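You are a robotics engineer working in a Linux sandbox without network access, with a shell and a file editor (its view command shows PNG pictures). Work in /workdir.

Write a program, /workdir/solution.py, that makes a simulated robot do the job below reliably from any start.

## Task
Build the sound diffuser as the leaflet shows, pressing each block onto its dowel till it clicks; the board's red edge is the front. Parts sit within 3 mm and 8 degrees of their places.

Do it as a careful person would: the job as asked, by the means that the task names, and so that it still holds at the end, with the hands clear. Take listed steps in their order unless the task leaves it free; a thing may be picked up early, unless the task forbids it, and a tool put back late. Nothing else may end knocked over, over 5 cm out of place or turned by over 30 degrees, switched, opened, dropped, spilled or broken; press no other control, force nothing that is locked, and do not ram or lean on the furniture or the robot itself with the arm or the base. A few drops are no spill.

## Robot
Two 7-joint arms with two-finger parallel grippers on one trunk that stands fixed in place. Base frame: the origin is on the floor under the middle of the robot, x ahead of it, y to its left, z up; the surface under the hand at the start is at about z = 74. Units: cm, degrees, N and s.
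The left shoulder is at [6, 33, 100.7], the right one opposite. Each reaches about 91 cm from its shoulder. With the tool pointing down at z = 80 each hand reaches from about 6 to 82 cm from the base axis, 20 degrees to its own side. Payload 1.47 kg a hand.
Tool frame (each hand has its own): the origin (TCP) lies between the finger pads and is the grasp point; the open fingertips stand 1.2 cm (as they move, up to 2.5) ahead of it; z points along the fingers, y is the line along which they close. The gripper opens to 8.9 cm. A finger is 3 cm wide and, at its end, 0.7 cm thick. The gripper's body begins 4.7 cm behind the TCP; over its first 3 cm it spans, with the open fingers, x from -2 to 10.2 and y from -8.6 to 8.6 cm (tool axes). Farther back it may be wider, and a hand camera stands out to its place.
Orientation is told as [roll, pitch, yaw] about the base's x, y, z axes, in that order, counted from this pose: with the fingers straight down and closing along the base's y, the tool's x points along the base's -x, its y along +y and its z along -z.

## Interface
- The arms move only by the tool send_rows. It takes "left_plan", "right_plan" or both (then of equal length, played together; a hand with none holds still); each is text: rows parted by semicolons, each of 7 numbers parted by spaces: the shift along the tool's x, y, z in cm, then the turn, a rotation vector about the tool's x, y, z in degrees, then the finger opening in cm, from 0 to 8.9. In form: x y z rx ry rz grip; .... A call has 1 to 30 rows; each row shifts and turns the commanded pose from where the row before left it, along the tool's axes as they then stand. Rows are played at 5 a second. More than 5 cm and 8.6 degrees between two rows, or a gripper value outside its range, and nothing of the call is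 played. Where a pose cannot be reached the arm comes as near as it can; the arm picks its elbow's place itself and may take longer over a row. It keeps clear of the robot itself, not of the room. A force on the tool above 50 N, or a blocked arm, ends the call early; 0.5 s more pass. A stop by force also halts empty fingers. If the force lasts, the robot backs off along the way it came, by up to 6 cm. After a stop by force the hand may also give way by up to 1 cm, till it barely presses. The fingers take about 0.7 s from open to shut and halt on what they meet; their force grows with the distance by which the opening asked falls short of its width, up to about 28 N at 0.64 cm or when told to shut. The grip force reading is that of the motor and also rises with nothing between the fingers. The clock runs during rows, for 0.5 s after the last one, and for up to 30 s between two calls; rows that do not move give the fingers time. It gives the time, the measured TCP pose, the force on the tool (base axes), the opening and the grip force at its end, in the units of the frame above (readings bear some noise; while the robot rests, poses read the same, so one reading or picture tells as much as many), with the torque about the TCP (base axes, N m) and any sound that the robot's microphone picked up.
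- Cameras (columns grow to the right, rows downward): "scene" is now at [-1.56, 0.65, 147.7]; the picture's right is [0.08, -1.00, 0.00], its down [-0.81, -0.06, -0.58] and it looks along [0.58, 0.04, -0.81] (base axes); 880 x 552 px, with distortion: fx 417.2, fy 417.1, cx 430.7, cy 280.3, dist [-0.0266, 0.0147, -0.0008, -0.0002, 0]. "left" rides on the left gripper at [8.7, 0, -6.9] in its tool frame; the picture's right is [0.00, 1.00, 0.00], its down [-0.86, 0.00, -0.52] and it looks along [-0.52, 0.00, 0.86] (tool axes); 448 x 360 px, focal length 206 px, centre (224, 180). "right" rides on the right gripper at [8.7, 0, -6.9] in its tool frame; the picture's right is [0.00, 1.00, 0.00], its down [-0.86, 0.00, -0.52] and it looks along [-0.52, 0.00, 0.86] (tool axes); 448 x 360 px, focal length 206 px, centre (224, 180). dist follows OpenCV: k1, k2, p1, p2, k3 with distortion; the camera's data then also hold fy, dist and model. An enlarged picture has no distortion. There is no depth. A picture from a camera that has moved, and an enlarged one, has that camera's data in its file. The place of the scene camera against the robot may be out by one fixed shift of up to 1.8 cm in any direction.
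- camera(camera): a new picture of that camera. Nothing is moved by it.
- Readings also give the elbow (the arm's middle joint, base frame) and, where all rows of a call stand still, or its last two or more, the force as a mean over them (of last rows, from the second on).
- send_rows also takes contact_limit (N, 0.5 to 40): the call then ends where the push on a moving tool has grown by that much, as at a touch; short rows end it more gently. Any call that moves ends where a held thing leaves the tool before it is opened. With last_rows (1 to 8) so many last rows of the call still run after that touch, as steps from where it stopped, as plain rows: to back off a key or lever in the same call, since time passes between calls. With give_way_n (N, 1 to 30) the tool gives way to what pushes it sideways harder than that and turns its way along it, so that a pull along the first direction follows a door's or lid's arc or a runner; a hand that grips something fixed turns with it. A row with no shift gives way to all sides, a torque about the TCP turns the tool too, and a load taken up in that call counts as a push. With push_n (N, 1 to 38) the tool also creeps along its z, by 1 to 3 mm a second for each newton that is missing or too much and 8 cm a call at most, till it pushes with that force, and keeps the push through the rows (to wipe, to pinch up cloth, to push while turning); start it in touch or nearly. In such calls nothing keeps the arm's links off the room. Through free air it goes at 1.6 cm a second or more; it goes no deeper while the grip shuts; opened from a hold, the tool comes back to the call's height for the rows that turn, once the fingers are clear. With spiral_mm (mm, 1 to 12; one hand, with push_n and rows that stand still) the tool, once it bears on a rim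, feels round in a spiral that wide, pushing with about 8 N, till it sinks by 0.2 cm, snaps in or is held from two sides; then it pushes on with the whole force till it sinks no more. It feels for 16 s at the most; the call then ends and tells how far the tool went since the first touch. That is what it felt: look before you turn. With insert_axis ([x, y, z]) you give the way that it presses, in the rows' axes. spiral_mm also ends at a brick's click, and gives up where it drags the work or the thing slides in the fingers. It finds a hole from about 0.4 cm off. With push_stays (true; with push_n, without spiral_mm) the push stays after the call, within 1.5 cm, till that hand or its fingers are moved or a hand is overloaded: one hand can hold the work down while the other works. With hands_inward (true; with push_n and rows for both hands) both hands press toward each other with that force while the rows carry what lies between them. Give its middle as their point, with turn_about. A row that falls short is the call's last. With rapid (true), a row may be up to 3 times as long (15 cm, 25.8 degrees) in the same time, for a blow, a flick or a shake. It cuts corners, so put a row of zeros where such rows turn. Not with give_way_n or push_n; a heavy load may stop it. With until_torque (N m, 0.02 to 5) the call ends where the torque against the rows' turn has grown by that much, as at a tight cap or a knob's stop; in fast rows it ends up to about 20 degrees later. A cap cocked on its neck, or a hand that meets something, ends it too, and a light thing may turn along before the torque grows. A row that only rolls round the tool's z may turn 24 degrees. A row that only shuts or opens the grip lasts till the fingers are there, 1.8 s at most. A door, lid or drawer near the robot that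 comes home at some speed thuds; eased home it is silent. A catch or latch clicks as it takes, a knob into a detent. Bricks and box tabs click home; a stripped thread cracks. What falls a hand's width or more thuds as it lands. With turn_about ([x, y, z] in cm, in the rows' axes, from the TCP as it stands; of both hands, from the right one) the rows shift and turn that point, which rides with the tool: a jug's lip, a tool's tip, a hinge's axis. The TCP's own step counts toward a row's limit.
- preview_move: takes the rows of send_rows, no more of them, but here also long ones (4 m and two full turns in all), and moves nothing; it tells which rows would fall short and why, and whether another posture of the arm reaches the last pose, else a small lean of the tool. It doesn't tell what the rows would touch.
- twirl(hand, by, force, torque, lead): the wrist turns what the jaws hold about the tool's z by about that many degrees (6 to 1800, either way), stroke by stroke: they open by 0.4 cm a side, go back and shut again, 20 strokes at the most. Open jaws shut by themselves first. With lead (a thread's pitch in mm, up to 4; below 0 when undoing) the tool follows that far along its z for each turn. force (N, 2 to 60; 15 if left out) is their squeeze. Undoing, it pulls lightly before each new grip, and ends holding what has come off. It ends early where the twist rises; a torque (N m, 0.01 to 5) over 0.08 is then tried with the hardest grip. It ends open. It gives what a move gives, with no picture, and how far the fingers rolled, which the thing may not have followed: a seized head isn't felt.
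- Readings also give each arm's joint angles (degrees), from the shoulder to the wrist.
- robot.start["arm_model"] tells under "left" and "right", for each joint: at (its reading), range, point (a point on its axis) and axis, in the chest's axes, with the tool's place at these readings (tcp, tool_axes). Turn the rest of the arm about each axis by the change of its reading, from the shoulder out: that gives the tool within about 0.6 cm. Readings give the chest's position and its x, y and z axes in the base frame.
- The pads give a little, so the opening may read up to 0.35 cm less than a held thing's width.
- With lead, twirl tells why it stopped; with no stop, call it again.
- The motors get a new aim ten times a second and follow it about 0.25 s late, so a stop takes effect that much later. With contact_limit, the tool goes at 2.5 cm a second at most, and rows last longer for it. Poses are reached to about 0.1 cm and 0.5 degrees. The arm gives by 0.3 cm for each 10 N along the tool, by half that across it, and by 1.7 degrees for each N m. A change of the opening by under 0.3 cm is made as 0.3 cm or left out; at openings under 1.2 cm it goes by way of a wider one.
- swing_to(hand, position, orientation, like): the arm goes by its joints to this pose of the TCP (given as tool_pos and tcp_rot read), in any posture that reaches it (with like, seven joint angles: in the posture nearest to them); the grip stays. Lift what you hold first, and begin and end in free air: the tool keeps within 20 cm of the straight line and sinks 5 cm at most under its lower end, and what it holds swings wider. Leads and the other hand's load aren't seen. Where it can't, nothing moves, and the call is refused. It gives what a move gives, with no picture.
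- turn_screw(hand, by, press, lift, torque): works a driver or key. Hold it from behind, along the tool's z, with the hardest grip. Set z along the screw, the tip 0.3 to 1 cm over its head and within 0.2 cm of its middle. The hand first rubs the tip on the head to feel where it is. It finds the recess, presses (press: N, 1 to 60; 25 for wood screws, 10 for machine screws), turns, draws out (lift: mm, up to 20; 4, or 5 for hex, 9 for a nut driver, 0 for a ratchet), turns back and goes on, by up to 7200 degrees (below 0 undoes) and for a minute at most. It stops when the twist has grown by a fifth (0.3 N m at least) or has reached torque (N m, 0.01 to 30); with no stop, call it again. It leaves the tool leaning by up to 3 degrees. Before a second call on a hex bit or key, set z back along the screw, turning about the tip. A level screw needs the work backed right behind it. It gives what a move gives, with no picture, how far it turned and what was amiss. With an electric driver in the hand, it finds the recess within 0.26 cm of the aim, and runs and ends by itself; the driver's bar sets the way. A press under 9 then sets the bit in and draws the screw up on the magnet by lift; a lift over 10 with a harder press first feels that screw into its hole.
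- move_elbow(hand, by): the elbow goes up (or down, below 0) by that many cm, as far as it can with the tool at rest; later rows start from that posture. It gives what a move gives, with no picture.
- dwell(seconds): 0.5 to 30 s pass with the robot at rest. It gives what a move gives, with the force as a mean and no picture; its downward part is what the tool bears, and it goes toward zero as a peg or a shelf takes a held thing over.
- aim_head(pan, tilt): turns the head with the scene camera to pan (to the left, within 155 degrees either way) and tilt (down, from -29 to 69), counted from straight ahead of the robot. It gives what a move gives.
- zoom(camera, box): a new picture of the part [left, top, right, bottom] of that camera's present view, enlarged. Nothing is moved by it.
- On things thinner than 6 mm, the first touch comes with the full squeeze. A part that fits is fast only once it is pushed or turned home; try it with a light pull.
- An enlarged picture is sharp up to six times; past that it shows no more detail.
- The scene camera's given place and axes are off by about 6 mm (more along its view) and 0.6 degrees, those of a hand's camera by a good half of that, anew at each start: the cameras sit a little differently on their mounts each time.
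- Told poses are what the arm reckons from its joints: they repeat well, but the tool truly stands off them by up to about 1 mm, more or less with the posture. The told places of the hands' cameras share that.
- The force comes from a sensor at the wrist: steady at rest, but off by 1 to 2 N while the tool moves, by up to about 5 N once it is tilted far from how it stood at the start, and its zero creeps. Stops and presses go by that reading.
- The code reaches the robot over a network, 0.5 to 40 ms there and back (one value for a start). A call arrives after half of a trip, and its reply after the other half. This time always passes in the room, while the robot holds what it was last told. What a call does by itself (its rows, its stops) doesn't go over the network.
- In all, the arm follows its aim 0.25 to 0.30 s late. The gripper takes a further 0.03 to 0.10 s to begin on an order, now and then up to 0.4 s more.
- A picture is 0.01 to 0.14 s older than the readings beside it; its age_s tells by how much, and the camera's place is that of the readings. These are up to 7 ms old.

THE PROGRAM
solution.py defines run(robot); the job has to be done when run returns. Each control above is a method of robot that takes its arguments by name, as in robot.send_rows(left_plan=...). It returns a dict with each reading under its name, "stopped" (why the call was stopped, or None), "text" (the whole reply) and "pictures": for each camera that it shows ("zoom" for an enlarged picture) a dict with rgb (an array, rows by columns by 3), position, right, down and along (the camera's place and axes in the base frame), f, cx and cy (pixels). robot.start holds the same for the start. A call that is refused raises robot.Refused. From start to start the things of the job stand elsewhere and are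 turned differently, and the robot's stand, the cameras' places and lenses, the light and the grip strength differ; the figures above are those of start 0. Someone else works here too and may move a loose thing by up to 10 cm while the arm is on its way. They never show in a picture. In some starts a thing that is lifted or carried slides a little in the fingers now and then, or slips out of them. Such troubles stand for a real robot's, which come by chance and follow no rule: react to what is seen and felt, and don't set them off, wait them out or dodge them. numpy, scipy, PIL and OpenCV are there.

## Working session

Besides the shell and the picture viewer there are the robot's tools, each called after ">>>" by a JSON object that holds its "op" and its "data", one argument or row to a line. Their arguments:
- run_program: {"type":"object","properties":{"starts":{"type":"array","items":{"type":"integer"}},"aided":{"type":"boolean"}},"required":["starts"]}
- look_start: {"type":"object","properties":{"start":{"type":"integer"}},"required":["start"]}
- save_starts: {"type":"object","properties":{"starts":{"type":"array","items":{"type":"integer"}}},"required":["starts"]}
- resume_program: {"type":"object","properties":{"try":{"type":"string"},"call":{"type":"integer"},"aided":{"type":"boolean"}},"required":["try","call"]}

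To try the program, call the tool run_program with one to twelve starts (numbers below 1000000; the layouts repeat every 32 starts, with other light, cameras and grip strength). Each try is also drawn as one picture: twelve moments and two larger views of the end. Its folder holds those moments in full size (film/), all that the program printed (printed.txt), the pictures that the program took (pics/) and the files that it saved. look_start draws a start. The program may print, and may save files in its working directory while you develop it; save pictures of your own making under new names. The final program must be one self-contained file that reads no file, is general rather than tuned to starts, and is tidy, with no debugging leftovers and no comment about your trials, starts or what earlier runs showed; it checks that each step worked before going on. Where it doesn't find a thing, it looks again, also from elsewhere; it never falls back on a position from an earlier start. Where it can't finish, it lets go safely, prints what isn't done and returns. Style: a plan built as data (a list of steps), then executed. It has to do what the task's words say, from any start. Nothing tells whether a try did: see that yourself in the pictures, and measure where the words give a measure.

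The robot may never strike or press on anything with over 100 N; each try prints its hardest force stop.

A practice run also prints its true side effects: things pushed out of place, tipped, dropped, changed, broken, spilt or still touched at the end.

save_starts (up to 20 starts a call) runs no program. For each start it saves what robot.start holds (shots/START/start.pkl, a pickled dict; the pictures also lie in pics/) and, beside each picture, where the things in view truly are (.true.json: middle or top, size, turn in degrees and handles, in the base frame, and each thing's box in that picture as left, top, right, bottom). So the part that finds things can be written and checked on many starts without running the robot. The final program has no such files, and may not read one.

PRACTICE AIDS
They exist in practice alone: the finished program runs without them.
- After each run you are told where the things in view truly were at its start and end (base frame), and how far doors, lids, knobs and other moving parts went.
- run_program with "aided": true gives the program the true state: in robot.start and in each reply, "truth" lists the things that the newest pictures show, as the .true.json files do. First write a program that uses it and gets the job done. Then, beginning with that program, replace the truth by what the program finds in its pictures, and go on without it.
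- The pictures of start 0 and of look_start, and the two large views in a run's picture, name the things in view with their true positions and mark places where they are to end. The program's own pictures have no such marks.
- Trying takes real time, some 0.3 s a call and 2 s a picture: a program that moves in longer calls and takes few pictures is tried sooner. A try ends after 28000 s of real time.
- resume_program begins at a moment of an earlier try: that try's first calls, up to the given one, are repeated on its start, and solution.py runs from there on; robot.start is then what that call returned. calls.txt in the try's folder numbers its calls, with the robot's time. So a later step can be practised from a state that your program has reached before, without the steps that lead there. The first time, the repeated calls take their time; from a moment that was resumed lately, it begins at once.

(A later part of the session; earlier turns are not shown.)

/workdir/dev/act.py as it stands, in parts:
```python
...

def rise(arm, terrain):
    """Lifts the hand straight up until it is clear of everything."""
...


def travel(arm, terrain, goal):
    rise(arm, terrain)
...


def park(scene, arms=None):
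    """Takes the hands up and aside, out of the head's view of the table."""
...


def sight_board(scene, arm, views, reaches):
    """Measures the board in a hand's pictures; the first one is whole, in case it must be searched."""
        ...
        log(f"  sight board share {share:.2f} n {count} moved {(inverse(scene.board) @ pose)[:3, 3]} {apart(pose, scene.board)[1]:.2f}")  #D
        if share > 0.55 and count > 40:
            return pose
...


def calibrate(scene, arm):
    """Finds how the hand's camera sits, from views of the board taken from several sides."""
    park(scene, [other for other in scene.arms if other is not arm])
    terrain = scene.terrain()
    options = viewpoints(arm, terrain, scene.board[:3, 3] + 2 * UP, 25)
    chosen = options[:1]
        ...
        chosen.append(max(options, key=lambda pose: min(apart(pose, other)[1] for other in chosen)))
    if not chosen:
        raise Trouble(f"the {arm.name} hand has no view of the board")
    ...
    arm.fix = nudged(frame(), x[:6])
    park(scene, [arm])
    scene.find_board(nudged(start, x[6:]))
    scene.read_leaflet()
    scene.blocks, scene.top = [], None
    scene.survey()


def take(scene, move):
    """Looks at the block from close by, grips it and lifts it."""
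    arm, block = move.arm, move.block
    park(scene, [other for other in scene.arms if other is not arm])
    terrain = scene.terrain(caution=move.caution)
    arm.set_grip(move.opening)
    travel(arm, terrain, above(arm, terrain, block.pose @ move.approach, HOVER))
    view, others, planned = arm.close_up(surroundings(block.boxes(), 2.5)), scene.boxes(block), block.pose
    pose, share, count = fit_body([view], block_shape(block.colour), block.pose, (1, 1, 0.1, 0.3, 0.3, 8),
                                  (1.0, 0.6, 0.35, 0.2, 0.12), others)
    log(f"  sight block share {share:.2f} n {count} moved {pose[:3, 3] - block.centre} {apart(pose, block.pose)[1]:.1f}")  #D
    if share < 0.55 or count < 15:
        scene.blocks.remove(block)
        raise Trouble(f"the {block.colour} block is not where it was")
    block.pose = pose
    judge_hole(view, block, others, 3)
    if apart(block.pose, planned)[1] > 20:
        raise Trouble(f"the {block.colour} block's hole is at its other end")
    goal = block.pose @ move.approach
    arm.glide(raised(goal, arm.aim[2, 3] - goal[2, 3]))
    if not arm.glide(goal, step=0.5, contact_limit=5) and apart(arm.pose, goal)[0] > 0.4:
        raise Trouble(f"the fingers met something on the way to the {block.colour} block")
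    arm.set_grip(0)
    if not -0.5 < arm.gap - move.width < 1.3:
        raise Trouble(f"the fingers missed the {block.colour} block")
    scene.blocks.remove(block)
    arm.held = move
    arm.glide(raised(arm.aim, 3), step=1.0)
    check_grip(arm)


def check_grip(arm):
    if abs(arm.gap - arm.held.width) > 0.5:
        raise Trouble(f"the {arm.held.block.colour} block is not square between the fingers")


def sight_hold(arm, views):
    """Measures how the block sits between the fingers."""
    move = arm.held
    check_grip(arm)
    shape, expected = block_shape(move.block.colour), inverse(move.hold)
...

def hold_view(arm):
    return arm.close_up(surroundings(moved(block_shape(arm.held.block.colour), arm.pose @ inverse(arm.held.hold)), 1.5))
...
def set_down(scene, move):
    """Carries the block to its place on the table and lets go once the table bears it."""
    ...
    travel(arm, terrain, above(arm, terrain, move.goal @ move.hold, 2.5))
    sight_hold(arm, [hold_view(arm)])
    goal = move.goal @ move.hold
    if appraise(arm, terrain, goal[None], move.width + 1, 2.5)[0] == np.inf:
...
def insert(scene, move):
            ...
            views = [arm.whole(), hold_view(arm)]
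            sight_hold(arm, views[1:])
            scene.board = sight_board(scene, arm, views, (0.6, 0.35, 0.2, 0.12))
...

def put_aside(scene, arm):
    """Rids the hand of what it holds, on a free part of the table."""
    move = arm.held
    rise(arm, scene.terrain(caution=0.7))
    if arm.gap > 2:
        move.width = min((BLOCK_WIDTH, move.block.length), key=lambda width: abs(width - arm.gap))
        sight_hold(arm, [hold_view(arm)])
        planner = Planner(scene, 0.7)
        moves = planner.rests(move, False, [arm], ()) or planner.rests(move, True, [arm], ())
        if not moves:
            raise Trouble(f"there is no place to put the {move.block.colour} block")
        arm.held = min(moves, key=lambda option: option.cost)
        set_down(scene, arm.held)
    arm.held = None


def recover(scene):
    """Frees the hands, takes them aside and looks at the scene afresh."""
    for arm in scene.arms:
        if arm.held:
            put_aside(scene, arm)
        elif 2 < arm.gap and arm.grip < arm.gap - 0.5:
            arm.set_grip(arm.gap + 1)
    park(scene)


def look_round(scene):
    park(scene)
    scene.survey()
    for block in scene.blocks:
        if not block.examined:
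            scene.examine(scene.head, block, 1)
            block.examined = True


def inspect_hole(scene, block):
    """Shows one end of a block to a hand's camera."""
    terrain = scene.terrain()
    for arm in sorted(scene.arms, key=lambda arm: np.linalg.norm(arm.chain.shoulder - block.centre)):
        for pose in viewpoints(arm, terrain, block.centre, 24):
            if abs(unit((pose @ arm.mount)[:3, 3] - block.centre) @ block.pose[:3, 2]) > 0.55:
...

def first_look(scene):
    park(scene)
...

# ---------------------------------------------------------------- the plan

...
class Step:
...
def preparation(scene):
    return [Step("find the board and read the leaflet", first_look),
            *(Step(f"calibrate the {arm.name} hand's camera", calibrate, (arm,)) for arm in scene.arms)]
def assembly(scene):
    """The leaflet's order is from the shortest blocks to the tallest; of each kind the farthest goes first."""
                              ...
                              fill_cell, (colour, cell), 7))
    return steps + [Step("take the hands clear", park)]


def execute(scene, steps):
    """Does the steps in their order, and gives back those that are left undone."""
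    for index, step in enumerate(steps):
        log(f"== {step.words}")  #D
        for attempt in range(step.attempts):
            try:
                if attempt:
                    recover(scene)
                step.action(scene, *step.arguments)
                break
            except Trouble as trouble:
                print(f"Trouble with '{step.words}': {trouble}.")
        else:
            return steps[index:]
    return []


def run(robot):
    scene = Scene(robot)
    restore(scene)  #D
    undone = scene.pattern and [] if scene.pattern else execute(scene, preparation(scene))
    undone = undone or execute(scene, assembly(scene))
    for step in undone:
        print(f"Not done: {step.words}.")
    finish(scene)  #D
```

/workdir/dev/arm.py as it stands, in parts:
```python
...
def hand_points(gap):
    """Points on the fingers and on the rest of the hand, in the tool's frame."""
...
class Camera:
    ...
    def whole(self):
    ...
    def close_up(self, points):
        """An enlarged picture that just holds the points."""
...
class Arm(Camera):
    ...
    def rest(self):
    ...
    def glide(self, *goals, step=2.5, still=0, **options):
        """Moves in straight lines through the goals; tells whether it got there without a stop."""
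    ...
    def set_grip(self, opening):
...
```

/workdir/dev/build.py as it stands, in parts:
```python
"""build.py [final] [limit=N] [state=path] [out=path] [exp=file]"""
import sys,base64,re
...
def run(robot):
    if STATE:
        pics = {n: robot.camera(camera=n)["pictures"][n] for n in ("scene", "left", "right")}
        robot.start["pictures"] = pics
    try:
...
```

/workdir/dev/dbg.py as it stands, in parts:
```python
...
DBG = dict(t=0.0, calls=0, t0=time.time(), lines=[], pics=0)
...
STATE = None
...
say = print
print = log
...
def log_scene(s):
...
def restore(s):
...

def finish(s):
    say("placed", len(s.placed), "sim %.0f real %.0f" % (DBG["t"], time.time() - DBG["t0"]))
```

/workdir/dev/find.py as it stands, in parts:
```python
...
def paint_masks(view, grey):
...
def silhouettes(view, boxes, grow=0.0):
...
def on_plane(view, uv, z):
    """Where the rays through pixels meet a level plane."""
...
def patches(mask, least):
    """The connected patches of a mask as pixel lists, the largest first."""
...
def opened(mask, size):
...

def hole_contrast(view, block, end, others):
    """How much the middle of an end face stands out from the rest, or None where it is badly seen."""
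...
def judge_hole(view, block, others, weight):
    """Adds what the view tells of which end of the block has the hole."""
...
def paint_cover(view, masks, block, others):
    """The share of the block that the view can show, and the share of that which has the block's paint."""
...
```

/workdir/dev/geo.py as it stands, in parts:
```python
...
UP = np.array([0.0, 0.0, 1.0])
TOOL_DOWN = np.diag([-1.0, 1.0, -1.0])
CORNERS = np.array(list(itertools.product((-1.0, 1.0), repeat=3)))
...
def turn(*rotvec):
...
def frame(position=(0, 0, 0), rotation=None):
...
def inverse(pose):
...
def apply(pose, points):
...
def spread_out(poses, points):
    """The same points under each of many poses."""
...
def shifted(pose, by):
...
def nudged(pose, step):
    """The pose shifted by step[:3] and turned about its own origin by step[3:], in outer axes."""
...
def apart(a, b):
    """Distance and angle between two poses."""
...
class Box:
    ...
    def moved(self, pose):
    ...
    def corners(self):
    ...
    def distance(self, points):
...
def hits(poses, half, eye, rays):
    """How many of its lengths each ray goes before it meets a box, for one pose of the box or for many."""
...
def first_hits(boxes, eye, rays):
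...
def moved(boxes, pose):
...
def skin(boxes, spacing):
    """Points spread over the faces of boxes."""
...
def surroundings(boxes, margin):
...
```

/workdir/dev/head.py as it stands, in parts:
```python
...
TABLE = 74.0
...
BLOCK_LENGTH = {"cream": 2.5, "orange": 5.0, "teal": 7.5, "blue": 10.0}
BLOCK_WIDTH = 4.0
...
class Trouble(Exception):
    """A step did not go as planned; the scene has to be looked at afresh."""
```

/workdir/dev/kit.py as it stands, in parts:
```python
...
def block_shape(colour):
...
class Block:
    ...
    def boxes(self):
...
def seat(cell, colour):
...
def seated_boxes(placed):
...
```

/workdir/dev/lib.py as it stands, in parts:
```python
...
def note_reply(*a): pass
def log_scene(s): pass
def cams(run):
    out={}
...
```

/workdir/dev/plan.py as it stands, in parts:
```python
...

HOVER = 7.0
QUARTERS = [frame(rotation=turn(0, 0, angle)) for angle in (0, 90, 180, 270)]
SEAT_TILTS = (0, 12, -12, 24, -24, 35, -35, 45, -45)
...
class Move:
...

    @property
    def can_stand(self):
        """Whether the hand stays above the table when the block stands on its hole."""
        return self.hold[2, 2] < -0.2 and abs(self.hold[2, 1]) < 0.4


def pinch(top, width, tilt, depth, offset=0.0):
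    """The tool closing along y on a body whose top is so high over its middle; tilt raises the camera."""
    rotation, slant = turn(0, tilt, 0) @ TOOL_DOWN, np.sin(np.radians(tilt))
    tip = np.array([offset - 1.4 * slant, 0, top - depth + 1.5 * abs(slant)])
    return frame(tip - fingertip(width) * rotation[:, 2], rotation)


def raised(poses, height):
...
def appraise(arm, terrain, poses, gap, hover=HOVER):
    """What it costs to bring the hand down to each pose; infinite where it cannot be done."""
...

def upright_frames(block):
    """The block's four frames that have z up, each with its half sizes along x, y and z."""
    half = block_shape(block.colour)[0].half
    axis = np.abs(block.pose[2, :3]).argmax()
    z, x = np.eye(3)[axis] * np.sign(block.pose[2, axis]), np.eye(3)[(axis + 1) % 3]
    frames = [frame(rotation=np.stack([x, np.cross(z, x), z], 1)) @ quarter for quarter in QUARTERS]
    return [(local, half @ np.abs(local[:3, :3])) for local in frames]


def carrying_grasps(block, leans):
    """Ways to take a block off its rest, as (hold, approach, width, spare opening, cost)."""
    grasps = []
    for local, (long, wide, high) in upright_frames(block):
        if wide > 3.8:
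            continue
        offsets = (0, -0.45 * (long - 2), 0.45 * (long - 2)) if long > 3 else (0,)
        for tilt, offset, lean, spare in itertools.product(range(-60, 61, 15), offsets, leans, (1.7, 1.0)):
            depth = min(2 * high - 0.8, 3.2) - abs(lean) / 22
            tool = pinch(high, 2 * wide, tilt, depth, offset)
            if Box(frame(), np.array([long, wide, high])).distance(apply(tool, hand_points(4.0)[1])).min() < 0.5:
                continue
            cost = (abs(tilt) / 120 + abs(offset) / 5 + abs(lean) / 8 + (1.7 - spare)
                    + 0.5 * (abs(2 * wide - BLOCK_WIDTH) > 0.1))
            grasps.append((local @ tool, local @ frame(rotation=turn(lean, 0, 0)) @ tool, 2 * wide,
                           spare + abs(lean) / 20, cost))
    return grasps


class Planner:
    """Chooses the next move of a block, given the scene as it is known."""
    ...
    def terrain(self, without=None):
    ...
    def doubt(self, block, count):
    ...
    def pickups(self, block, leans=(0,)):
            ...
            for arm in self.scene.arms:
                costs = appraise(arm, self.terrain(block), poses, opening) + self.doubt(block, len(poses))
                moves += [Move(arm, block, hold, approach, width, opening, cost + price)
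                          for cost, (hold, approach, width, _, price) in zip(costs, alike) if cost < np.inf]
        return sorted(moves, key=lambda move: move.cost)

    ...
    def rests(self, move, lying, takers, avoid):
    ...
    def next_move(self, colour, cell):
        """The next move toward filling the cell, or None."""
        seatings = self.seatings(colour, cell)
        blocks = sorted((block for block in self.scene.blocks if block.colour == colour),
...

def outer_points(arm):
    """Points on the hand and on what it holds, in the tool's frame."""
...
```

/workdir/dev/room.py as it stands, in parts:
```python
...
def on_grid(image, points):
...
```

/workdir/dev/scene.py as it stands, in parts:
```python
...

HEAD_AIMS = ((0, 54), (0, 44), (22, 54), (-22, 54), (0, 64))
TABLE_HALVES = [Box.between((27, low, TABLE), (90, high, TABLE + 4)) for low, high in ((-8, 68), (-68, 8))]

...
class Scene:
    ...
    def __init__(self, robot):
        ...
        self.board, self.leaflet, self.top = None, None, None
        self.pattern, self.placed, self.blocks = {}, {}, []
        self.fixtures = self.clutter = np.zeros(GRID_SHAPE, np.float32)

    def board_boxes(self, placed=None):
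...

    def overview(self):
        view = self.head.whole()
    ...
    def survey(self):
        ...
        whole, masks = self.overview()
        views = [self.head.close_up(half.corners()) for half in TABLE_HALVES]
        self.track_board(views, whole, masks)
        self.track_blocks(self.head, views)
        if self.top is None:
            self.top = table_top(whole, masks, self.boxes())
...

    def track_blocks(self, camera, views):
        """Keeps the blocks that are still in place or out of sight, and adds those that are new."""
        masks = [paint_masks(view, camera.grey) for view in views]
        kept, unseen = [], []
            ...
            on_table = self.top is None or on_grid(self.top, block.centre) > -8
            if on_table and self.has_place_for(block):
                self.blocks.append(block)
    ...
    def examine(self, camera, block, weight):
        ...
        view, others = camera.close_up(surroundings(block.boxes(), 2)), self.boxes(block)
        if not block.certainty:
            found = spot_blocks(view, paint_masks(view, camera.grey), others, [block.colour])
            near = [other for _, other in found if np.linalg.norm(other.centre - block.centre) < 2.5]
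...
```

```bash
cd /workdir && cp -r dev /tmp/dev_ctx2 && cat > /tmp/ed.py <<'EOF'
D='/workdir/dev/'
def sub(path, old, new, cnt=1):
    s=open(D+path).read()
    assert s.count(old)>=1,(path,old)
    open(D+path,'w').write(s.replace(old,new,cnt))
def between(path, a, b, new):
    """replace from the start of a up to (not including) b"""
    s=open(D+path).read()
    i=s.index(a); j=s.index(b,i+1) if b else len(s)
    open(D+path,'w').write(s[:i]+new+s[j:])
EOF
cp /tmp/ed.py dev/ed.py; grep -n "\.lying\|\"red\"\|HEAD_AIMS" dev/{kit,find,scene,plan,act,room,arm}.py; python - <<'EOF'
exec(open('/workdir/dev/ed.py').read())
sub('kit.py','''    @property
    def lying(self):
        return abs(self.pose[2, 2]) < 0.7

''','''    @property
    def up(self):
        """That axis of the block which points most nearly upward."""
        axis = self.pose[:3, np.abs(self.pose[2, :3]).argmax()]
        return axis * np.sign(axis[2])

    @property
    def perched(self):
        """Whether it rests or leans on something other than the table."""
        return self.up[2] < 0.99 or self.boxes()[0].corners()[:, 2].min() > TABLE + 0.8

''')
sub('find.py','''def hole_contrast(''','''def stray_places(view, mask):
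    """Roughly where the patches lie that may be part of a block, the largest first."""
    places = []
    for pixels in patches(mask, 30):
        place = on_plane(view, pixels.mean(0), TABLE + 4)
        if 3 < len(pixels) * (np.linalg.norm(place - view.eye) / view.focal[0]) ** 2 < 120:
            places.append(place)
    return places


def stray_middle(sights, place):
    """The middle of the space near the place that the views show filled, or None.

    A sight is a view, its pixels of the block's colour, and those of them that nothing known explains.
    """
    span = np.arange(-9, 9.1, 0.75)
    points = np.array(list(itertools.product(place[0] + span, place[1] + span, TABLE + np.arange(0.5, 18, 0.75))))
    votes = sum(sample(fresh.astype(np.float32), view.project(points).reshape(len(span), -1, 2)).ravel()
                * view.inside(view.project(points)) for view, _, fresh in sights)
    filled = points[votes > max(1.5, votes.max() - 0.5)]
    return np.median(filled, 0) if len(filled) > 4 else None


def fit_stray(sights, colour, middle, known, heights, chance):
    """A block that may lean or lie on other things, found from its outlines in several views; or None."""
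    shape = block_shape(colour)
    half, core = shape[0].half, skin([Box(frame(), shape[0].half - 0.4)], 1.5)
    probes = []
    for view, painted, fresh in sights:
        span = np.linspace(-1, 1, 34) * (np.linalg.norm(half) + 2.5) * view.focal[0] / np.linalg.norm(middle - view.eye)
        uv = np.round(view.project(middle) + np.array(list(itertools.product(span, span)))).astype(int)
        uv = uv[view.inside(uv)]
        worth = np.where(fresh, 1.0, np.where(painted, 0.0, -0.7))[uv[:, 1], uv[:, 0]]
        probes.append((view.eye, view.rays(uv), worth, first_hits(known + view.blockers, view.eye, view.rays(uv))))
    full = max(sum(worth.clip(0).sum() for _, _, worth, _ in probes), 1)

    def rate(poses):
        points = spread_out(poses, core)
        sunk = (points[..., 2] < TABLE + on_grid(heights, points)).mean(1)
        return sum((hits(poses, half, eye, rays) < ends) @ worth for eye, rays, worth, ends in probes) / full - sunk

    def scatter(pose, count, shift, angle):
        poses = np.tile(pose, (count, 1, 1))
        poses[1:, :3, 3] += chance.normal(0, shift, (count - 1, 3))
        turns = Rotation.from_rotvec(chance.normal(0, angle, (count - 1, 3)), degrees=True)
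        poses[1:, :3, :3] = turns.as_matrix() @ pose[:3, :3]
        return poses

    starts, rated = scatter(frame(middle), 1200, 0.8, 120), []
    for pose in starts[np.argsort(-rate(starts))[:8]]:
        for width in 0.85 ** np.arange(14):
            poses = scatter(pose, 40, 0.6 * width, 14 * width)
            pose = poses[rate(poses).argmax()]
        pose, share, count = fit_body([view for view, _, _ in sights], shape, pose, (0.5, 0.5, 0.5, 6, 6, 6),
                                      (0.6, 0.4, 0.25, 0.15), known)
        rated.append((share, rate(pose[None])[0], count, pose))
    share, cover, count, pose = max(rated, key=lambda fit: fit[0] + fit[1])
    log(f"  stray {colour} share {share:.2f} cover {cover:.2f} n {count} at {pose[:3, 3]} axis {pose[:3, 2]}")  #D
    return Block(colour, pose, failures=1) if share > 0.55 and cover > 0.55 and count > 30 else None


def hole_contrast(''')
# plan
sub('plan.py','HOVER = 7.0\n','HOVER, LEAD_IN = 7.0, 3.5\n')
between('plan.py','def upright_frames','class Planner','''def upright_frames(block):
    """The block's four frames that have z up, each with its half sizes along x, y and z."""
    half, z = block_shape(block.colour)[0].half, np.round(block.up @ block.pose[:3, :3])
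    x = np.roll(np.abs(z), 1)
    frames = [frame(rotation=np.stack([x, np.cross(z, x), z], 1)) @ quarter for quarter in QUARTERS]
    return [(local, half @ np.abs(local[:3, :3])) for local in frames]


def carrying_grasps(block, leans):
    """Ways to take a block off its rest, as (hold, approach, width, spare opening, cost)."""
    grasps = []
    for local, (long, wide, high) in upright_frames(block):
        if wide > 3.8:
            continue
        offsets = (0, -0.45 * (long - 2), 0.45 * (long - 2)) if long > 3 else (0,)
        deepest = min(2 * high - 0.8, 3.2)
        depths = {deepest, min(deepest, 2.1), 1.3} if block.perched else {deepest}
        for tilt, offset, lean, spare, depth in itertools.product(range(-60, 61, 15), offsets, leans, (1.7, 1.0), depths):
            tool = pinch(high, 2 * wide, tilt, depth - abs(lean) / 22, offset)
            if Box(frame(), np.array([long, wide, high])).distance(apply(tool, hand_points(4.0)[1])).min() < 0.5:
                continue
            cost = (abs(tilt) / 120 + abs(offset) / 5 + abs(lean) / 8 + (1.7 - spare) + 0.5 * (deepest - depth)
                    + 0.5 * (abs(2 * wide - BLOCK_WIDTH) > 0.1))
            grasps.append((local @ tool, local @ frame(rotation=turn(lean, 0, 0)) @ tool, 2 * wide,
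                           spare + abs(lean) / 20, cost))
    return grasps


''')
sub('plan.py','''                costs = appraise(arm, self.terrain(block), poses, opening) + self.doubt(block, len(poses))
''','''                costs = appraise(arm, self.terrain(block), poses, opening) + self.doubt(block, len(poses))
                if block.perched:
                    costs += appraise(arm, self.terrain(block), frame(LEAD_IN * block.up) @ poses, opening)
''')
sub('plan.py','''        """The next move toward filling the cell, or None."""
''','''        """The next move toward filling the cell, or None. Perched blocks are brought to the table first."""
        for block in self.scene.blocks:
            if block.perched:
                return self.fetching(block)
''')
sub('plan.py','''def outer_points(arm):''','''def far_apart(poses, count, distance):
    """The first of the poses, and those that lie farthest from the ones chosen before."""
    chosen = poses[:1]
    while len(chosen) < min(count, len(poses)):
        chosen.append(max(poses, key=lambda pose: min(distance(pose, other) for other in chosen)))
    return chosen


def outer_points(arm):''')
# scene
sub('scene.py','''HEAD_AIMS = ((0, 54), (0, 44), (22, 54), (-22, 54), (0, 64))
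''','''HEAD_AIMS = ((0, 44), (15, 54), (-15, 54), (0, 54))
''')
sub('scene.py','''        self.pattern, self.placed, self.blocks = {}, {}, []
''','''        self.pattern, self.placed, self.blocks = {}, {}, []
        self.views, self.mistaken = [], []
''')
sub('scene.py','''    def overview(self):''','''    def nearest_arms(self, place):
        return sorted(self.arms, key=lambda arm: np.linalg.norm(arm.chain.shoulder - place))

    def sight(self, camera, view, colour):
        """The view, its pixels of the colour, and those of them that belong to nothing known."""
        alike = [box for block in self.blocks if block.colour == colour for box in block.boxes()]
        alike += moved(seated_boxes({cell: colour for cell in self.placed if self.placed[cell] == colour}), self.board)
        painted = paint_masks(view, camera.grey)[colour]
        return view, painted, opened(painted & ~silhouettes(view, alike + [self.leaflet] + view.blockers, 0.25), 3)

    def persist(self, look):
        """Takes a look; where it fails, turns the head and looks again."""
        for pan, tilt in HEAD_AIMS:
            try:
                return look()
            except Trouble:
                self.robot.aim_head(pan=pan, tilt=tilt)
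        return look()

    def overview(self):''')
sub('scene.py','''        views = [self.head.close_up(half.corners()) for half in TABLE_HALVES]
        self.track_board(views, whole, masks)
        self.track_blocks(self.head, views)
''','''        self.views = [self.head.close_up(half.corners()) for half in TABLE_HALVES]
        self.track_board(self.views, whole, masks)
        self.track_blocks(self.views)
''')
sub('scene.py','def track_blocks(self, camera, views):','def track_blocks(self, views):')
sub('scene.py','masks = [paint_masks(view, camera.grey) for view in views]','masks = [paint_masks(view, self.head.grey) for view in views]')
sub('scene.py','''            if on_table and self.has_place_for(block):''','''            trusted = all(np.linalg.norm(block.centre - place) > 1 for place in self.mistaken)
            if on_table and trusted and self.has_place_for(block):''')
sub('scene.py','''        if not block.certainty:
            found''','''        if not block.certainty and not block.failures:
            found''')
EOF
```

```text
dev/find.py:27:        "red": (u > 0.7) & (v < 0.3 * u),
dev/find.py:80:    names = ["wood", "red"] + list(BLOCK_LENGTH)
dev/find.py:81:    parts = [(PLATE, "wood"), (RIM[0], "red")] + list(zip(seated_boxes(placed), placed.values()))
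dev/find.py:103:        score = sum(cv2.matchTemplate(flat[name], part, cv2.TM_CCORR) * (6 if name == "red" else 1)
dev/scene.py:3:HEAD_AIMS = ((0, 54), (0, 44), (22, 54), (-22, 54), (0, 64))
```

```bash
cd /workdir && python - <<'EOF'
exec(open('/workdir/dev/ed.py').read())
between('act.py','def rise(','def travel(','''SLIDES = list(itertools.product((0, -0.9, 0.9), (0, 0.9, 1.8, -0.9), (0, -14, 14)))
SEARCH_SPOTS = [np.array([x, y, TABLE]) for x in (72, 46) for y in (15, 45, -15, -45)]


def rise(arm, terrain, least=0.0):
    """Lifts the hand straight up until it is clear of everything."""
    height = above(arm, terrain, arm.aim, least)[2, 3] - arm.aim[2, 3]
    if height > 0.05:
        arm.glide(raised(arm.aim, min(height + 0.3, 16)))


''')
between('act.py','def park(','def sight_board(','''def parking(arm):
    side = np.sign(arm.chain.shoulder[1])
    return frame(arm.chain.shoulder + (26, 18 * side, 10), turn(0, 0, 180 + 35 * side) @ TOOL_DOWN)


def park(scene, but=None, lift=0.0):
    """Takes the hands up and aside, out of the head's view of the table."""
    for arm in scene.arms:
        if arm is not but and apart(arm.pose, parking(arm))[0] > 1:
            terrain = scene.terrain(caution=0.7)
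            rise(arm, terrain, lift)
            travel(arm, terrain, parking(arm))


''')
sub('act.py','''        if share > 0.55 and count > 40:''','''        if share > (0.45 if search else 0.52) and count > 40:''')
between('act.py','''    park(scene, [other for other in scene.arms if other is not arm])
    terrain = scene.terrain()
    options''','''    if not chosen:''','''    park(scene, but=arm)
    terrain = scene.terrain()
    chosen = far_apart(viewpoints(arm, terrain, scene.board[:3, 3] + 2 * UP, 25), 5, lambda a, b: apart(a, b)[1])
''')
sub('act.py','''    park(scene, [arm])
    scene.find_board(nudged(start, x[6:]))
    scene.read_leaflet()
    scene.blocks, scene.top = [], None
    scene.survey()
''','''    take_stock(scene, nudged(start, x[6:]))
''')
sub('act.py','''def sight_board(''','''def take_stock(scene, board=None):
    """Learns the whole scene anew; board is its pose where a hand's camera has measured it."""
    def look():
        scene.find_board(board)
        scene.read_leaflet()
        scene.blocks, scene.top = [], None
        scene.survey()

    park(scene)
    scene.persist(look)


def sight_board(''')
between('act.py','def take(scene','def hold_view(','''def take(scene, move):
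    """Looks at the block from close by, grips it and lifts it."""
    arm, block = move.arm, move.block
    park(scene, but=arm)
    terrain = scene.terrain(caution=move.caution)
    arm.set_grip(move.opening)
    entry = shifted(block.pose @ move.approach, LEAD_IN * block.up)
    travel(arm, terrain, above(arm, terrain, entry, HOVER - LEAD_IN))
    sight_block(scene, arm, block)
    goal = block.pose @ move.approach
    entry = shifted(goal, LEAD_IN * block.up)
    arm.glide(raised(entry, arm.aim[2, 3] - entry[2, 3]))
    if not arm.glide(entry, goal, step=0.5, contact_limit=5) and apart(arm.pose, goal)[0] > 0.4:
        raise Trouble(f"the fingers met something on the way to the {block.colour} block")
    arm.set_grip(0)
    if not -0.5 < arm.gap - move.width < 1.3:
        raise Trouble(f"the fingers missed the {block.colour} block")
    if not arm.glide(raised(arm.aim, 1.5), step=0.5, contact_limit=8):
        raise Trouble(f"the {block.colour} block does not come up")
    scene.blocks.remove(block)
    arm.held = move
    arm.glide(raised(arm.aim, 1.5))
    check_grip(arm)


def sight_block(scene, arm, block):
    """Measures a block from the hand above it."""
    view, others, planned = arm.close_up(surroundings(block.boxes(), 2.5)), scene.boxes(block), block.pose
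    pose, share, count = fit_body([view], block_shape(block.colour), block.pose, (1, 1, 0.1, 0.3, 0.3, 8),
                                  (1.0, 0.6, 0.35, 0.2, 0.12), others)
    log(f"  sight block share {share:.2f} n {count} moved {pose[:3, 3] - block.centre} {apart(pose, block.pose)[1]:.1f}")  #D
    if share < (0.5 if block.failures else 0.7) or count < 15:
        scene.blocks.remove(block)
        scene.mistaken.append(block.centre)
        raise Trouble(f"the {block.colour} block is not where it was")
    block.pose = pose
    judge_hole(view, block, others, 3)
    if apart(block.pose, planned)[1] > 20:
        raise Trouble(f"the {block.colour} block's hole is at its other end")


def check_grip(arm):
    if abs(arm.gap - arm.held.width) > 0.5:
        raise Trouble(f"the {arm.held.block.colour} block is not square between the fingers")


def sight_hold(arm, view):
    """Measures how the block sits between the fingers; a slide counts only where the picture shows it well."""
    check_grip(arm)
    move, colour = arm.held, arm.held.block.colour
    expected, masks = inverse(move.hold), paint_masks(view, arm.grey)
    best, held = 0.0, expected
    for across, along, angle in SLIDES:
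        start = nudged(expected, np.array([across, 0, along, 0, angle, 0]))
        x, share, count = fit_edges([(view, block_shape(colour), ())],
                                    lambda x, start=start: [(view.pose, arm.pose @ nudged(start, x))],
                                    (0.4, 0.1, 0.4, 0.5, 4, 0.5), (0.6, 0.35, 0.2, 0.12, 0.1), 0.35)
        found = nudged(start, x)
        painted = paint_cover(view, masks, Block(colour, arm.pose @ found), ())[1]
        distance, turned = apart(found, expected)
        rating = share + 0.5 * painted - 0.06 * distance - 0.008 * turned
        shown = share > 0.45 if distance < 0.5 and turned < 4 else share > 0.65 and painted > 0.5 and count > 25
        if shown and rating > best:
            best, held = rating, found
            dbg = (share, count, painted)  #D
        if best > 1.2:
            break
    dump("hold", colour, arm.name, arm.pose, arm.gap, expected, held, best)  #D
    log(f"  sight hold share {dbg[0] if best else 0:.2f} n {dbg[1] if best else 0} moved {held[:3, 3] - expected[:3, 3]} {Rotation.from_matrix(held[:3, :3] @ expected[:3, :3].T).as_rotvec(degrees=True)} paint {dbg[2] if best else 0:.2f}")  #D
    move.hold, move.block.pose = inverse(held), arm.pose @ held


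''')
sub('act.py','''    sight_hold(arm, [hold_view(arm)])
    goal = move.goal''','''    sight_hold(arm, hold_view(arm))
    goal = move.goal''')
sub('act.py','sight_hold(arm, views[1:])','sight_hold(arm, views[1])')
between('act.py','def put_aside(','def inspect_hole(','''def put_aside(scene, arm):
    """Stands or lays the block that the hand holds on a free part of the table."""
    move = arm.held
    move.width = min((BLOCK_WIDTH, move.block.length), key=lambda width: abs(width - arm.gap))
    sight_hold(arm, hold_view(arm))
    planner = Planner(scene, 0.7)
    moves = [option for lying in (False, True) for option in planner.rests(move, lying, [arm], [arm.pose[:3, 3]])]
    if not moves:
        raise Trouble(f"there is no place to put the {move.block.colour} block")
    arm.held = min(moves, key=lambda option: option.cost - option.goal[2, 2])
    set_down(scene, arm.held)


def lay_down_by_touch(scene, arm):
    """Lowers a block, however it sits in the fingers, until it touches a free part of the table, and lets go."""
    planner, terrain = Planner(scene, 0.7), scene.terrain(caution=0.7)
    poses = np.array([frame((*xy, TABLE + 3), turn(0, 0, yaw) @ TOOL_DOWN)
                      for xy, _ in planner.spots(arm.held, [arm], ())[:6] for yaw in range(0, 360, 45)])
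    if not len(poses):
        raise Trouble("there is no free place on the table")
    goal = poses[(appraise(arm, terrain, poses, 7.0) + 0.3 * scene.chance.random(len(poses))).argmin()]
    travel(arm, terrain, above(arm, terrain, goal, 11))
    arm.glide(goal, step=0.3, contact_limit=4)
    arm.set_grip(arm.gap + 2.5)
    arm.held = None


def recover(scene):
    """Frees the hands and takes them aside, high over whatever may have fallen."""
    for arm in scene.arms:
        if arm.held:
            rise(arm, scene.terrain(caution=0.7), 1.0)
            arm.rest()
            if arm.gap > 2:
                try:
                    put_aside(scene, arm)
                except Trouble as trouble:  #D
                    log("Trouble aside", trouble)  #D
                #F except Trouble:
                    rise(arm, scene.terrain(caution=0.7), 1.0)
                    arm.rest()
            if arm.held and arm.gap > 2:
                lay_down_by_touch(scene, arm)
            arm.held = None
        elif arm.grip < arm.gap - 1:
            arm.set_grip(arm.gap + 1)
    park(scene, lift=8)


def look_round(scene):
    park(scene)
    scene.persist(scene.survey)
    for block in scene.blocks:
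        if not block.examined:
            scene.examine(scene.head, block, 1)
            block.examined = True


def wary_terrain(scene, place, colour):
    """The terrain, with room for a block that may lie anyhow about the place."""
    heights = scene.terrain().heights
    top = heights[np.linalg.norm(GRID_XY - place[:2], axis=2) < 7].max(initial=0) + min(BLOCK_LENGTH[colour], 6) + 1
    return Terrain(heights, [Box.between((*(place[:2] - 7), TABLE), (*(place[:2] + 7), TABLE + min(top, 18)))])


def look_by_hand(scene, colour, place, count):
    """Takes a hand's camera to up to so many sides of a place, and yields its arm at each."""
    terrain = wary_terrain(scene, place, colour)
    for arm in scene.nearest_arms(place):
        options = viewpoints(arm, terrain, np.array([*place[:2], TABLE + 5]), 31)
        if options:
            park(scene, but=arm)
            eye = arm.mount[:3, 3]
            for pose in far_apart(options, count, lambda a, b: np.linalg.norm(apply(a, eye) - apply(b, eye))):
                travel(arm, terrain, pose)
                yield arm
            rise(arm, terrain, 5)
            return


def measure_stray(scene, colour, place):
    """Looks at a patch of the colour from several sides, and notes the block that it turns out to be."""
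    region = frame(place) @ frame((0, 0, 2))
    sights = [scene.sight(arm, arm.close_up(apply(region, 10 * CORNERS)), colour)
              for arm in look_by_hand(scene, colour, place, 3)]
    middle = stray_middle(sights, place) if sights else None
    log(f"  stray? {colour} at {place} views {len(sights)} middle {middle}")  #D
    if middle is not None:
        known = scene.boxes()
        block = fit_stray(sights, colour, middle, known, Terrain(0, known).heights, scene.chance)
        if block:
            for view, _, _ in sights:
                judge_hole(view, block, known, 1)
            scene.blocks.append(block)


def search(scene, colour):
    """Looks for a block that the survey has missed: in the head's views, on the board, then all over the table."""
    spots = [scene.board[:3, 3]] + ([] if any(block.colour == colour for block in scene.blocks) else SEARCH_SPOTS)
    glances = ((arm, arm.whole()) for spot in spots for arm in look_by_hand(scene, colour, spot, 1))
    for camera, view in itertools.chain(((scene.head, view) for view in scene.views), glances):
        places = stray_places(view, scene.sight(camera, view, colour)[2])
        for place in [place for place in places if on_grid(scene.top, place) > -2][:2]:
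            count = len(scene.blocks)
            measure_stray(scene, colour, place)
            if len(scene.blocks) > count:
                return


''')
sub('act.py','''    for arm in sorted(scene.arms, key=lambda arm: np.linalg.norm(arm.chain.shoulder - block.centre)):''','''    for arm in scene.nearest_arms(block.centre):''')
sub('act.py','''                park(scene, [other for other in scene.arms if other is not arm])
''','''                park(scene, but=arm)
''')
sub('act.py','''    look_round(scene)
    for block in scene.blocks:
        if block.colour == colour and not block.certainty:''','''    look_round(scene)
    if scene.missing(colour):
        search(scene, colour)
    for block in scene.blocks:
        if block.colour == colour and not block.certainty and not block.perched:''')
between('act.py','def first_look(','# ---------------------------------------------------------------- the plan','''def check_work(scene):
    """Makes sure that each cell which the head can see shows the leaflet's colour."""
    look_round(scene)
    view = scene.head.close_up(surroundings(scene.board_boxes(), 2))
    masks = paint_masks(view, scene.head.grey)
    for cell, colour in scene.pattern.items():
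        others = moved(seated_boxes({key: scene.pattern[key] for key in scene.pattern if key != cell}), scene.board)
        shown, painted = paint_cover(view, masks, Block(colour, scene.board @ seat(cell, colour)), others)
        log(f"  check {cell} {colour} {shown:.2f} {painted:.2f}")  #D
        if shown > 0.3 and painted < 0.3:
            raise Trouble(f"column {cell[0] + 1}, row {cell[1] + 1} does not show a {colour} block")


''')
sub('act.py','''Step("find the board and read the leaflet", first_look)''','''Step("find the board and read the leaflet", take_stock)''')
sub('act.py','''    return steps + [Step("take the hands clear", park)]''','''    return steps + [Step("take the hands clear and compare the work with the leaflet", check_work)]''')
between('act.py','def execute(',None,'''def execute(scene, steps):
    """Does the steps in their order, and gives back those that are left undone."""
    for index, step in enumerate(steps):
        log(f"== {step.words}")  #D
        for attempt in range(step.attempts):
            try:
                if attempt:
                    recover(scene)
                step.action(scene, *step.arguments)
                break
            except Exception as trouble:
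                log_error(trouble)  #D
                print(f"Trouble with '{step.words}': {trouble}.")
        else:
            return steps[index:]
    return []


def run(robot):
    scene = Scene(robot)
    restore(scene)  #D
    undone = execute(scene, preparation(scene)) or execute(scene, assembly(scene))
    if undone:
        undone += execute(scene, [Step("let go and take the hands clear", recover)])
    for step in undone:
        print(f"Not done: {step.words}.")
    finish(scene)  #D
''')
sub('dbg.py','def finish(s):','''def dump(kind, *a):
    with open("dump.pkl", "ab") as f:
        pickle.dump((kind, DBG["calls"]) + a, f)


def log_error(e):
    DBG["troubles"] = DBG.get("troubles", 0) + 1
    if not isinstance(e, Trouble):
        import traceback
        log("BUG", traceback.format_exc())
        say("BUG", repr(e)[:200])


def finish(s):''')
sub('dbg.py','''say("placed", len(s.placed), ''','''say("placed", len(s.placed), "troubles", DBG.get("troubles", 0), ''')
sub('build.py','''    if STATE:
''','''    if STATE:
        globals()["preparation"] = lambda scene: []
''')
sub('lib.py','def log_scene(s): pass','def log_scene(s): pass\ndef dump(*a): pass')
EOF
python dev/build.py && python dev/build.py final out=/tmp/final.py && python -m pyflakes /tmp/final.py 2>&1 | head; grep -n "park(" dev/act.py; cat dev/t8.py | head -40
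```

```text
python3.13: No module named pyflakes
29:def park(scene, but=None, lift=0.0):
46:    park(scene)
66:    park(scene, but=arm)
98:    park(scene, but=arm)
348:    park(scene, lift=8)
352:    park(scene)
373:            park(scene, but=arm)
417:                park(scene, but=arm)
import pickle,time,os,sys
for f in ('head','geo','vis','kit','find','arm','room','plan'): exec(open(f'dev/{f}.py').read())
np.set_printoptions(precision=1,suppress=True,linewidth=150)
def note_reply(*a):pass
class R: pass
PAT={(i,3-j):{'t':'teal','c':'cream','b':'blue','o':'orange'}[c] for j,r in enumerate('tcbot ob.cb botbc ctcot'.split()) for i,c in enumerate(r) if c!='.'}
class Sc:
    def terrain(s,without=None,caution=1,foreseen=None):
        return Terrain(np.maximum(s.ground,s.cl*caution),moved(RIM+[PLATE]+DOWELS+seated_boxes(foreseen or s.placed),s.board)+[x for b in s.blocks if b is not without for x in b.boxes()])
def tilt(p): return np.degrees(np.arccos(min(1,-p[2,2])))*np.sign(p[2,0]+1e-6)
for n in map(int,sys.argv[1:]):
    L=pickle.load(open(f'v/lay{n}.pkl','rb'));r=R();r.start=pickle.load(open(f'shots/{n}/start.pkl','rb'))
    s=Sc();s.arms=[Arm(r,'left'),Arm(r,'right')];s.board=L['board'];s.top=L['top'];s.cl=L['cl'];s.placed={};s.chance=np.random.default_rng(0)
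    s.ground=np.maximum(leaflet_heights(Box(*L['leaf'])),wall_heights(s.top));s.blocks=[Block(c,p) for c,p in L['blocks']]
    for b in s.blocks:
        t=min(L['truth'],key=lambda t:np.linalg.norm(b.centre-t['centre']))
        if b.lying and np.linalg.norm(b.centre-t['centre'])<2 and np.cos(np.radians(heading(b.pose[:3,2])-t['yaw']))<0:b.weigh(-1)
    out=[];t0=time.time()
    for colour in BLOCK_LENGTH:
        for cell in sorted([c for c in PAT if PAT[c]==colour],key=lambda c:-(s.board@seat(c,colour))[0,3]):
            o=''
            for k in range(6):
                m=Planner(s).next_move(colour,cell)
                if not m: o+='~';m=Planner(s,.4).next_move(colour,cell)
                if not m: o+='#';m=Planner(s).clearing(colour,cell)
                if not m: o+='FAIL';break
                o+='%s%s%.0f/%.0f '%(m.arm.name[0],'I' if m.cell else 'S' if m.goal[2,2]>.9 else 'L',tilt(m.block.pose@m.approach),tilt(m.goal@m.hold))
                if m.cell: s.blocks.remove(m.block);break
                m.block.pose=m.goal
            s.placed[cell]=colour;out.append(colour[0]+':'+o)
    print(n,'%.0fs'%(time.time()-t0),'|'.join(out))
```

```bash
cd /workdir && sed -i 's/if b.lying and/if abs(b.pose[2,2])<.7 and/' dev/t8.py && python dev/t8.py 1 | cut -c1-600 && python dev/build.py limit=1
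```

```text
1 11s c:lI0/0 |c:lI0/0 |c:lI0/0 |c:lI0/0 |c:lI12/12 |o:rI0/0 |o:rI0/0 |o:rS-15/75 rI0/0 |o:rS-15/75 rI0/0 |t:rS-30/60 lI0/0 |t:rS-15/75 lI0/0 |t:lS-30/60 lI0/0 |t:lS60/-30 lI0/0 |t:rS-15/75 lI0/0 |b:rS-30/60 rI0/0 |b:rS45/-45 rI0/0 |b:rS-15/75 rI0/0 |b:rS45/-45 rI0/0 |b:rS45/-45 rI0/0 
```

>>> {"op": "run_program", "data": {
  "starts": [26]
}}

```text
start 26: the program ran to its end; ended at 107 s after 119 calls; force stops 0; side effects: none; picture: runs/016_start26/film.png
truly, at the start (base frame, cm): diffuser board middle [74.6, -0.1, 75.5], turned -89.0 degrees; cream diffuser block middle [64.7, 28.7, 75.2], turned 146.0 degrees; cream diffuser block middle [49.6, 0.6, 75.2], turned 85.0 degrees; cream diffuser block middle [75.5, 28.1, 75.2], turned -156.0 degrees; cream diffuser block middle [70.2, 41.0, 75.2], turned -174.0 degrees; cream diffuser block middle [61.2, -18.8, 75.2], turned -150.0 degrees; orange diffuser block middle [60.7, -29.1, 76.0], turned -55.0 degrees; orange diffuser block middle [52.5, -37.6, 76.0], turned -149.0 degrees; orange diffuser block middle [57.6, -51.9, 76.0], turned 175.0 degrees; orange diffuser block middle [63.4, -40.8, 76.0], turned -127.0 degrees; teal diffuser block middle [71.3, 19.7, 76.0], turned -141.0 degrees; teal diffuser block middle [59.9, -12.5, 76.0], turned 90.0 degrees; teal diffuser block middle [66.6, 50.4, 76.0], turned -153.0 degrees; teal diffuser block middle [51.8, 25.3, 76.0], turned 131.0 degrees; teal diffuser block middle [56.9, 42.2, 76.0], turned -77.0 degrees; blue diffuser block middle [70.9, -32.3, 76.0], turned 93.0 degrees
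truly, at the end (base frame, cm): diffuser board middle [74.6, 0.3, 75.5], turned -88.0 degrees; cream diffuser block middle [64.7, 28.7, 75.2], turned 146.0 degrees; cream diffuser block middle [80.7, 4.6, 77.1], turned -180.0 degrees; cream diffuser block middle [75.5, 28.1, 75.2], turned -156.0 degrees; cream diffuser block middle [61.2, -18.8, 75.2], turned -150.0 degrees; orange diffuser block middle [60.7, -29.1, 76.0], turned -55.0 degrees; orange diffuser block middle [52.5, -37.6, 76.0], turned -149.0 degrees; orange diffuser block middle [57.6, -51.9, 76.0], turned 175.0 degrees; orange diffuser block middle [63.4, -40.8, 76.0], turned -127.0 degrees; teal diffuser block middle [71.3, 19.7, 76.0], turned -141.0 degrees; teal diffuser block middle [59.9, -12.5, 76.0], turned 90.0 degrees; teal diffuser block middle [51.8, 25.3, 76.0], turned 131.0 degrees; blue diffuser block middle [70.9, -32.3, 76.0], turned 93.0 degrees; blue diffuser block middle [82.5, -42.1, 76.0], turned 47.0 degrees; blue diffuser block middle [45.1, -15.3, 76.0], turned -163.0 degrees; blue diffuser block middle [70.4, -47.6, 76.0], turned -92.0 degrees
limit reached 106.8 124.43986511230469
```

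```bash
cd /workdir && python dev/build.py
```

```text
(no output)
```

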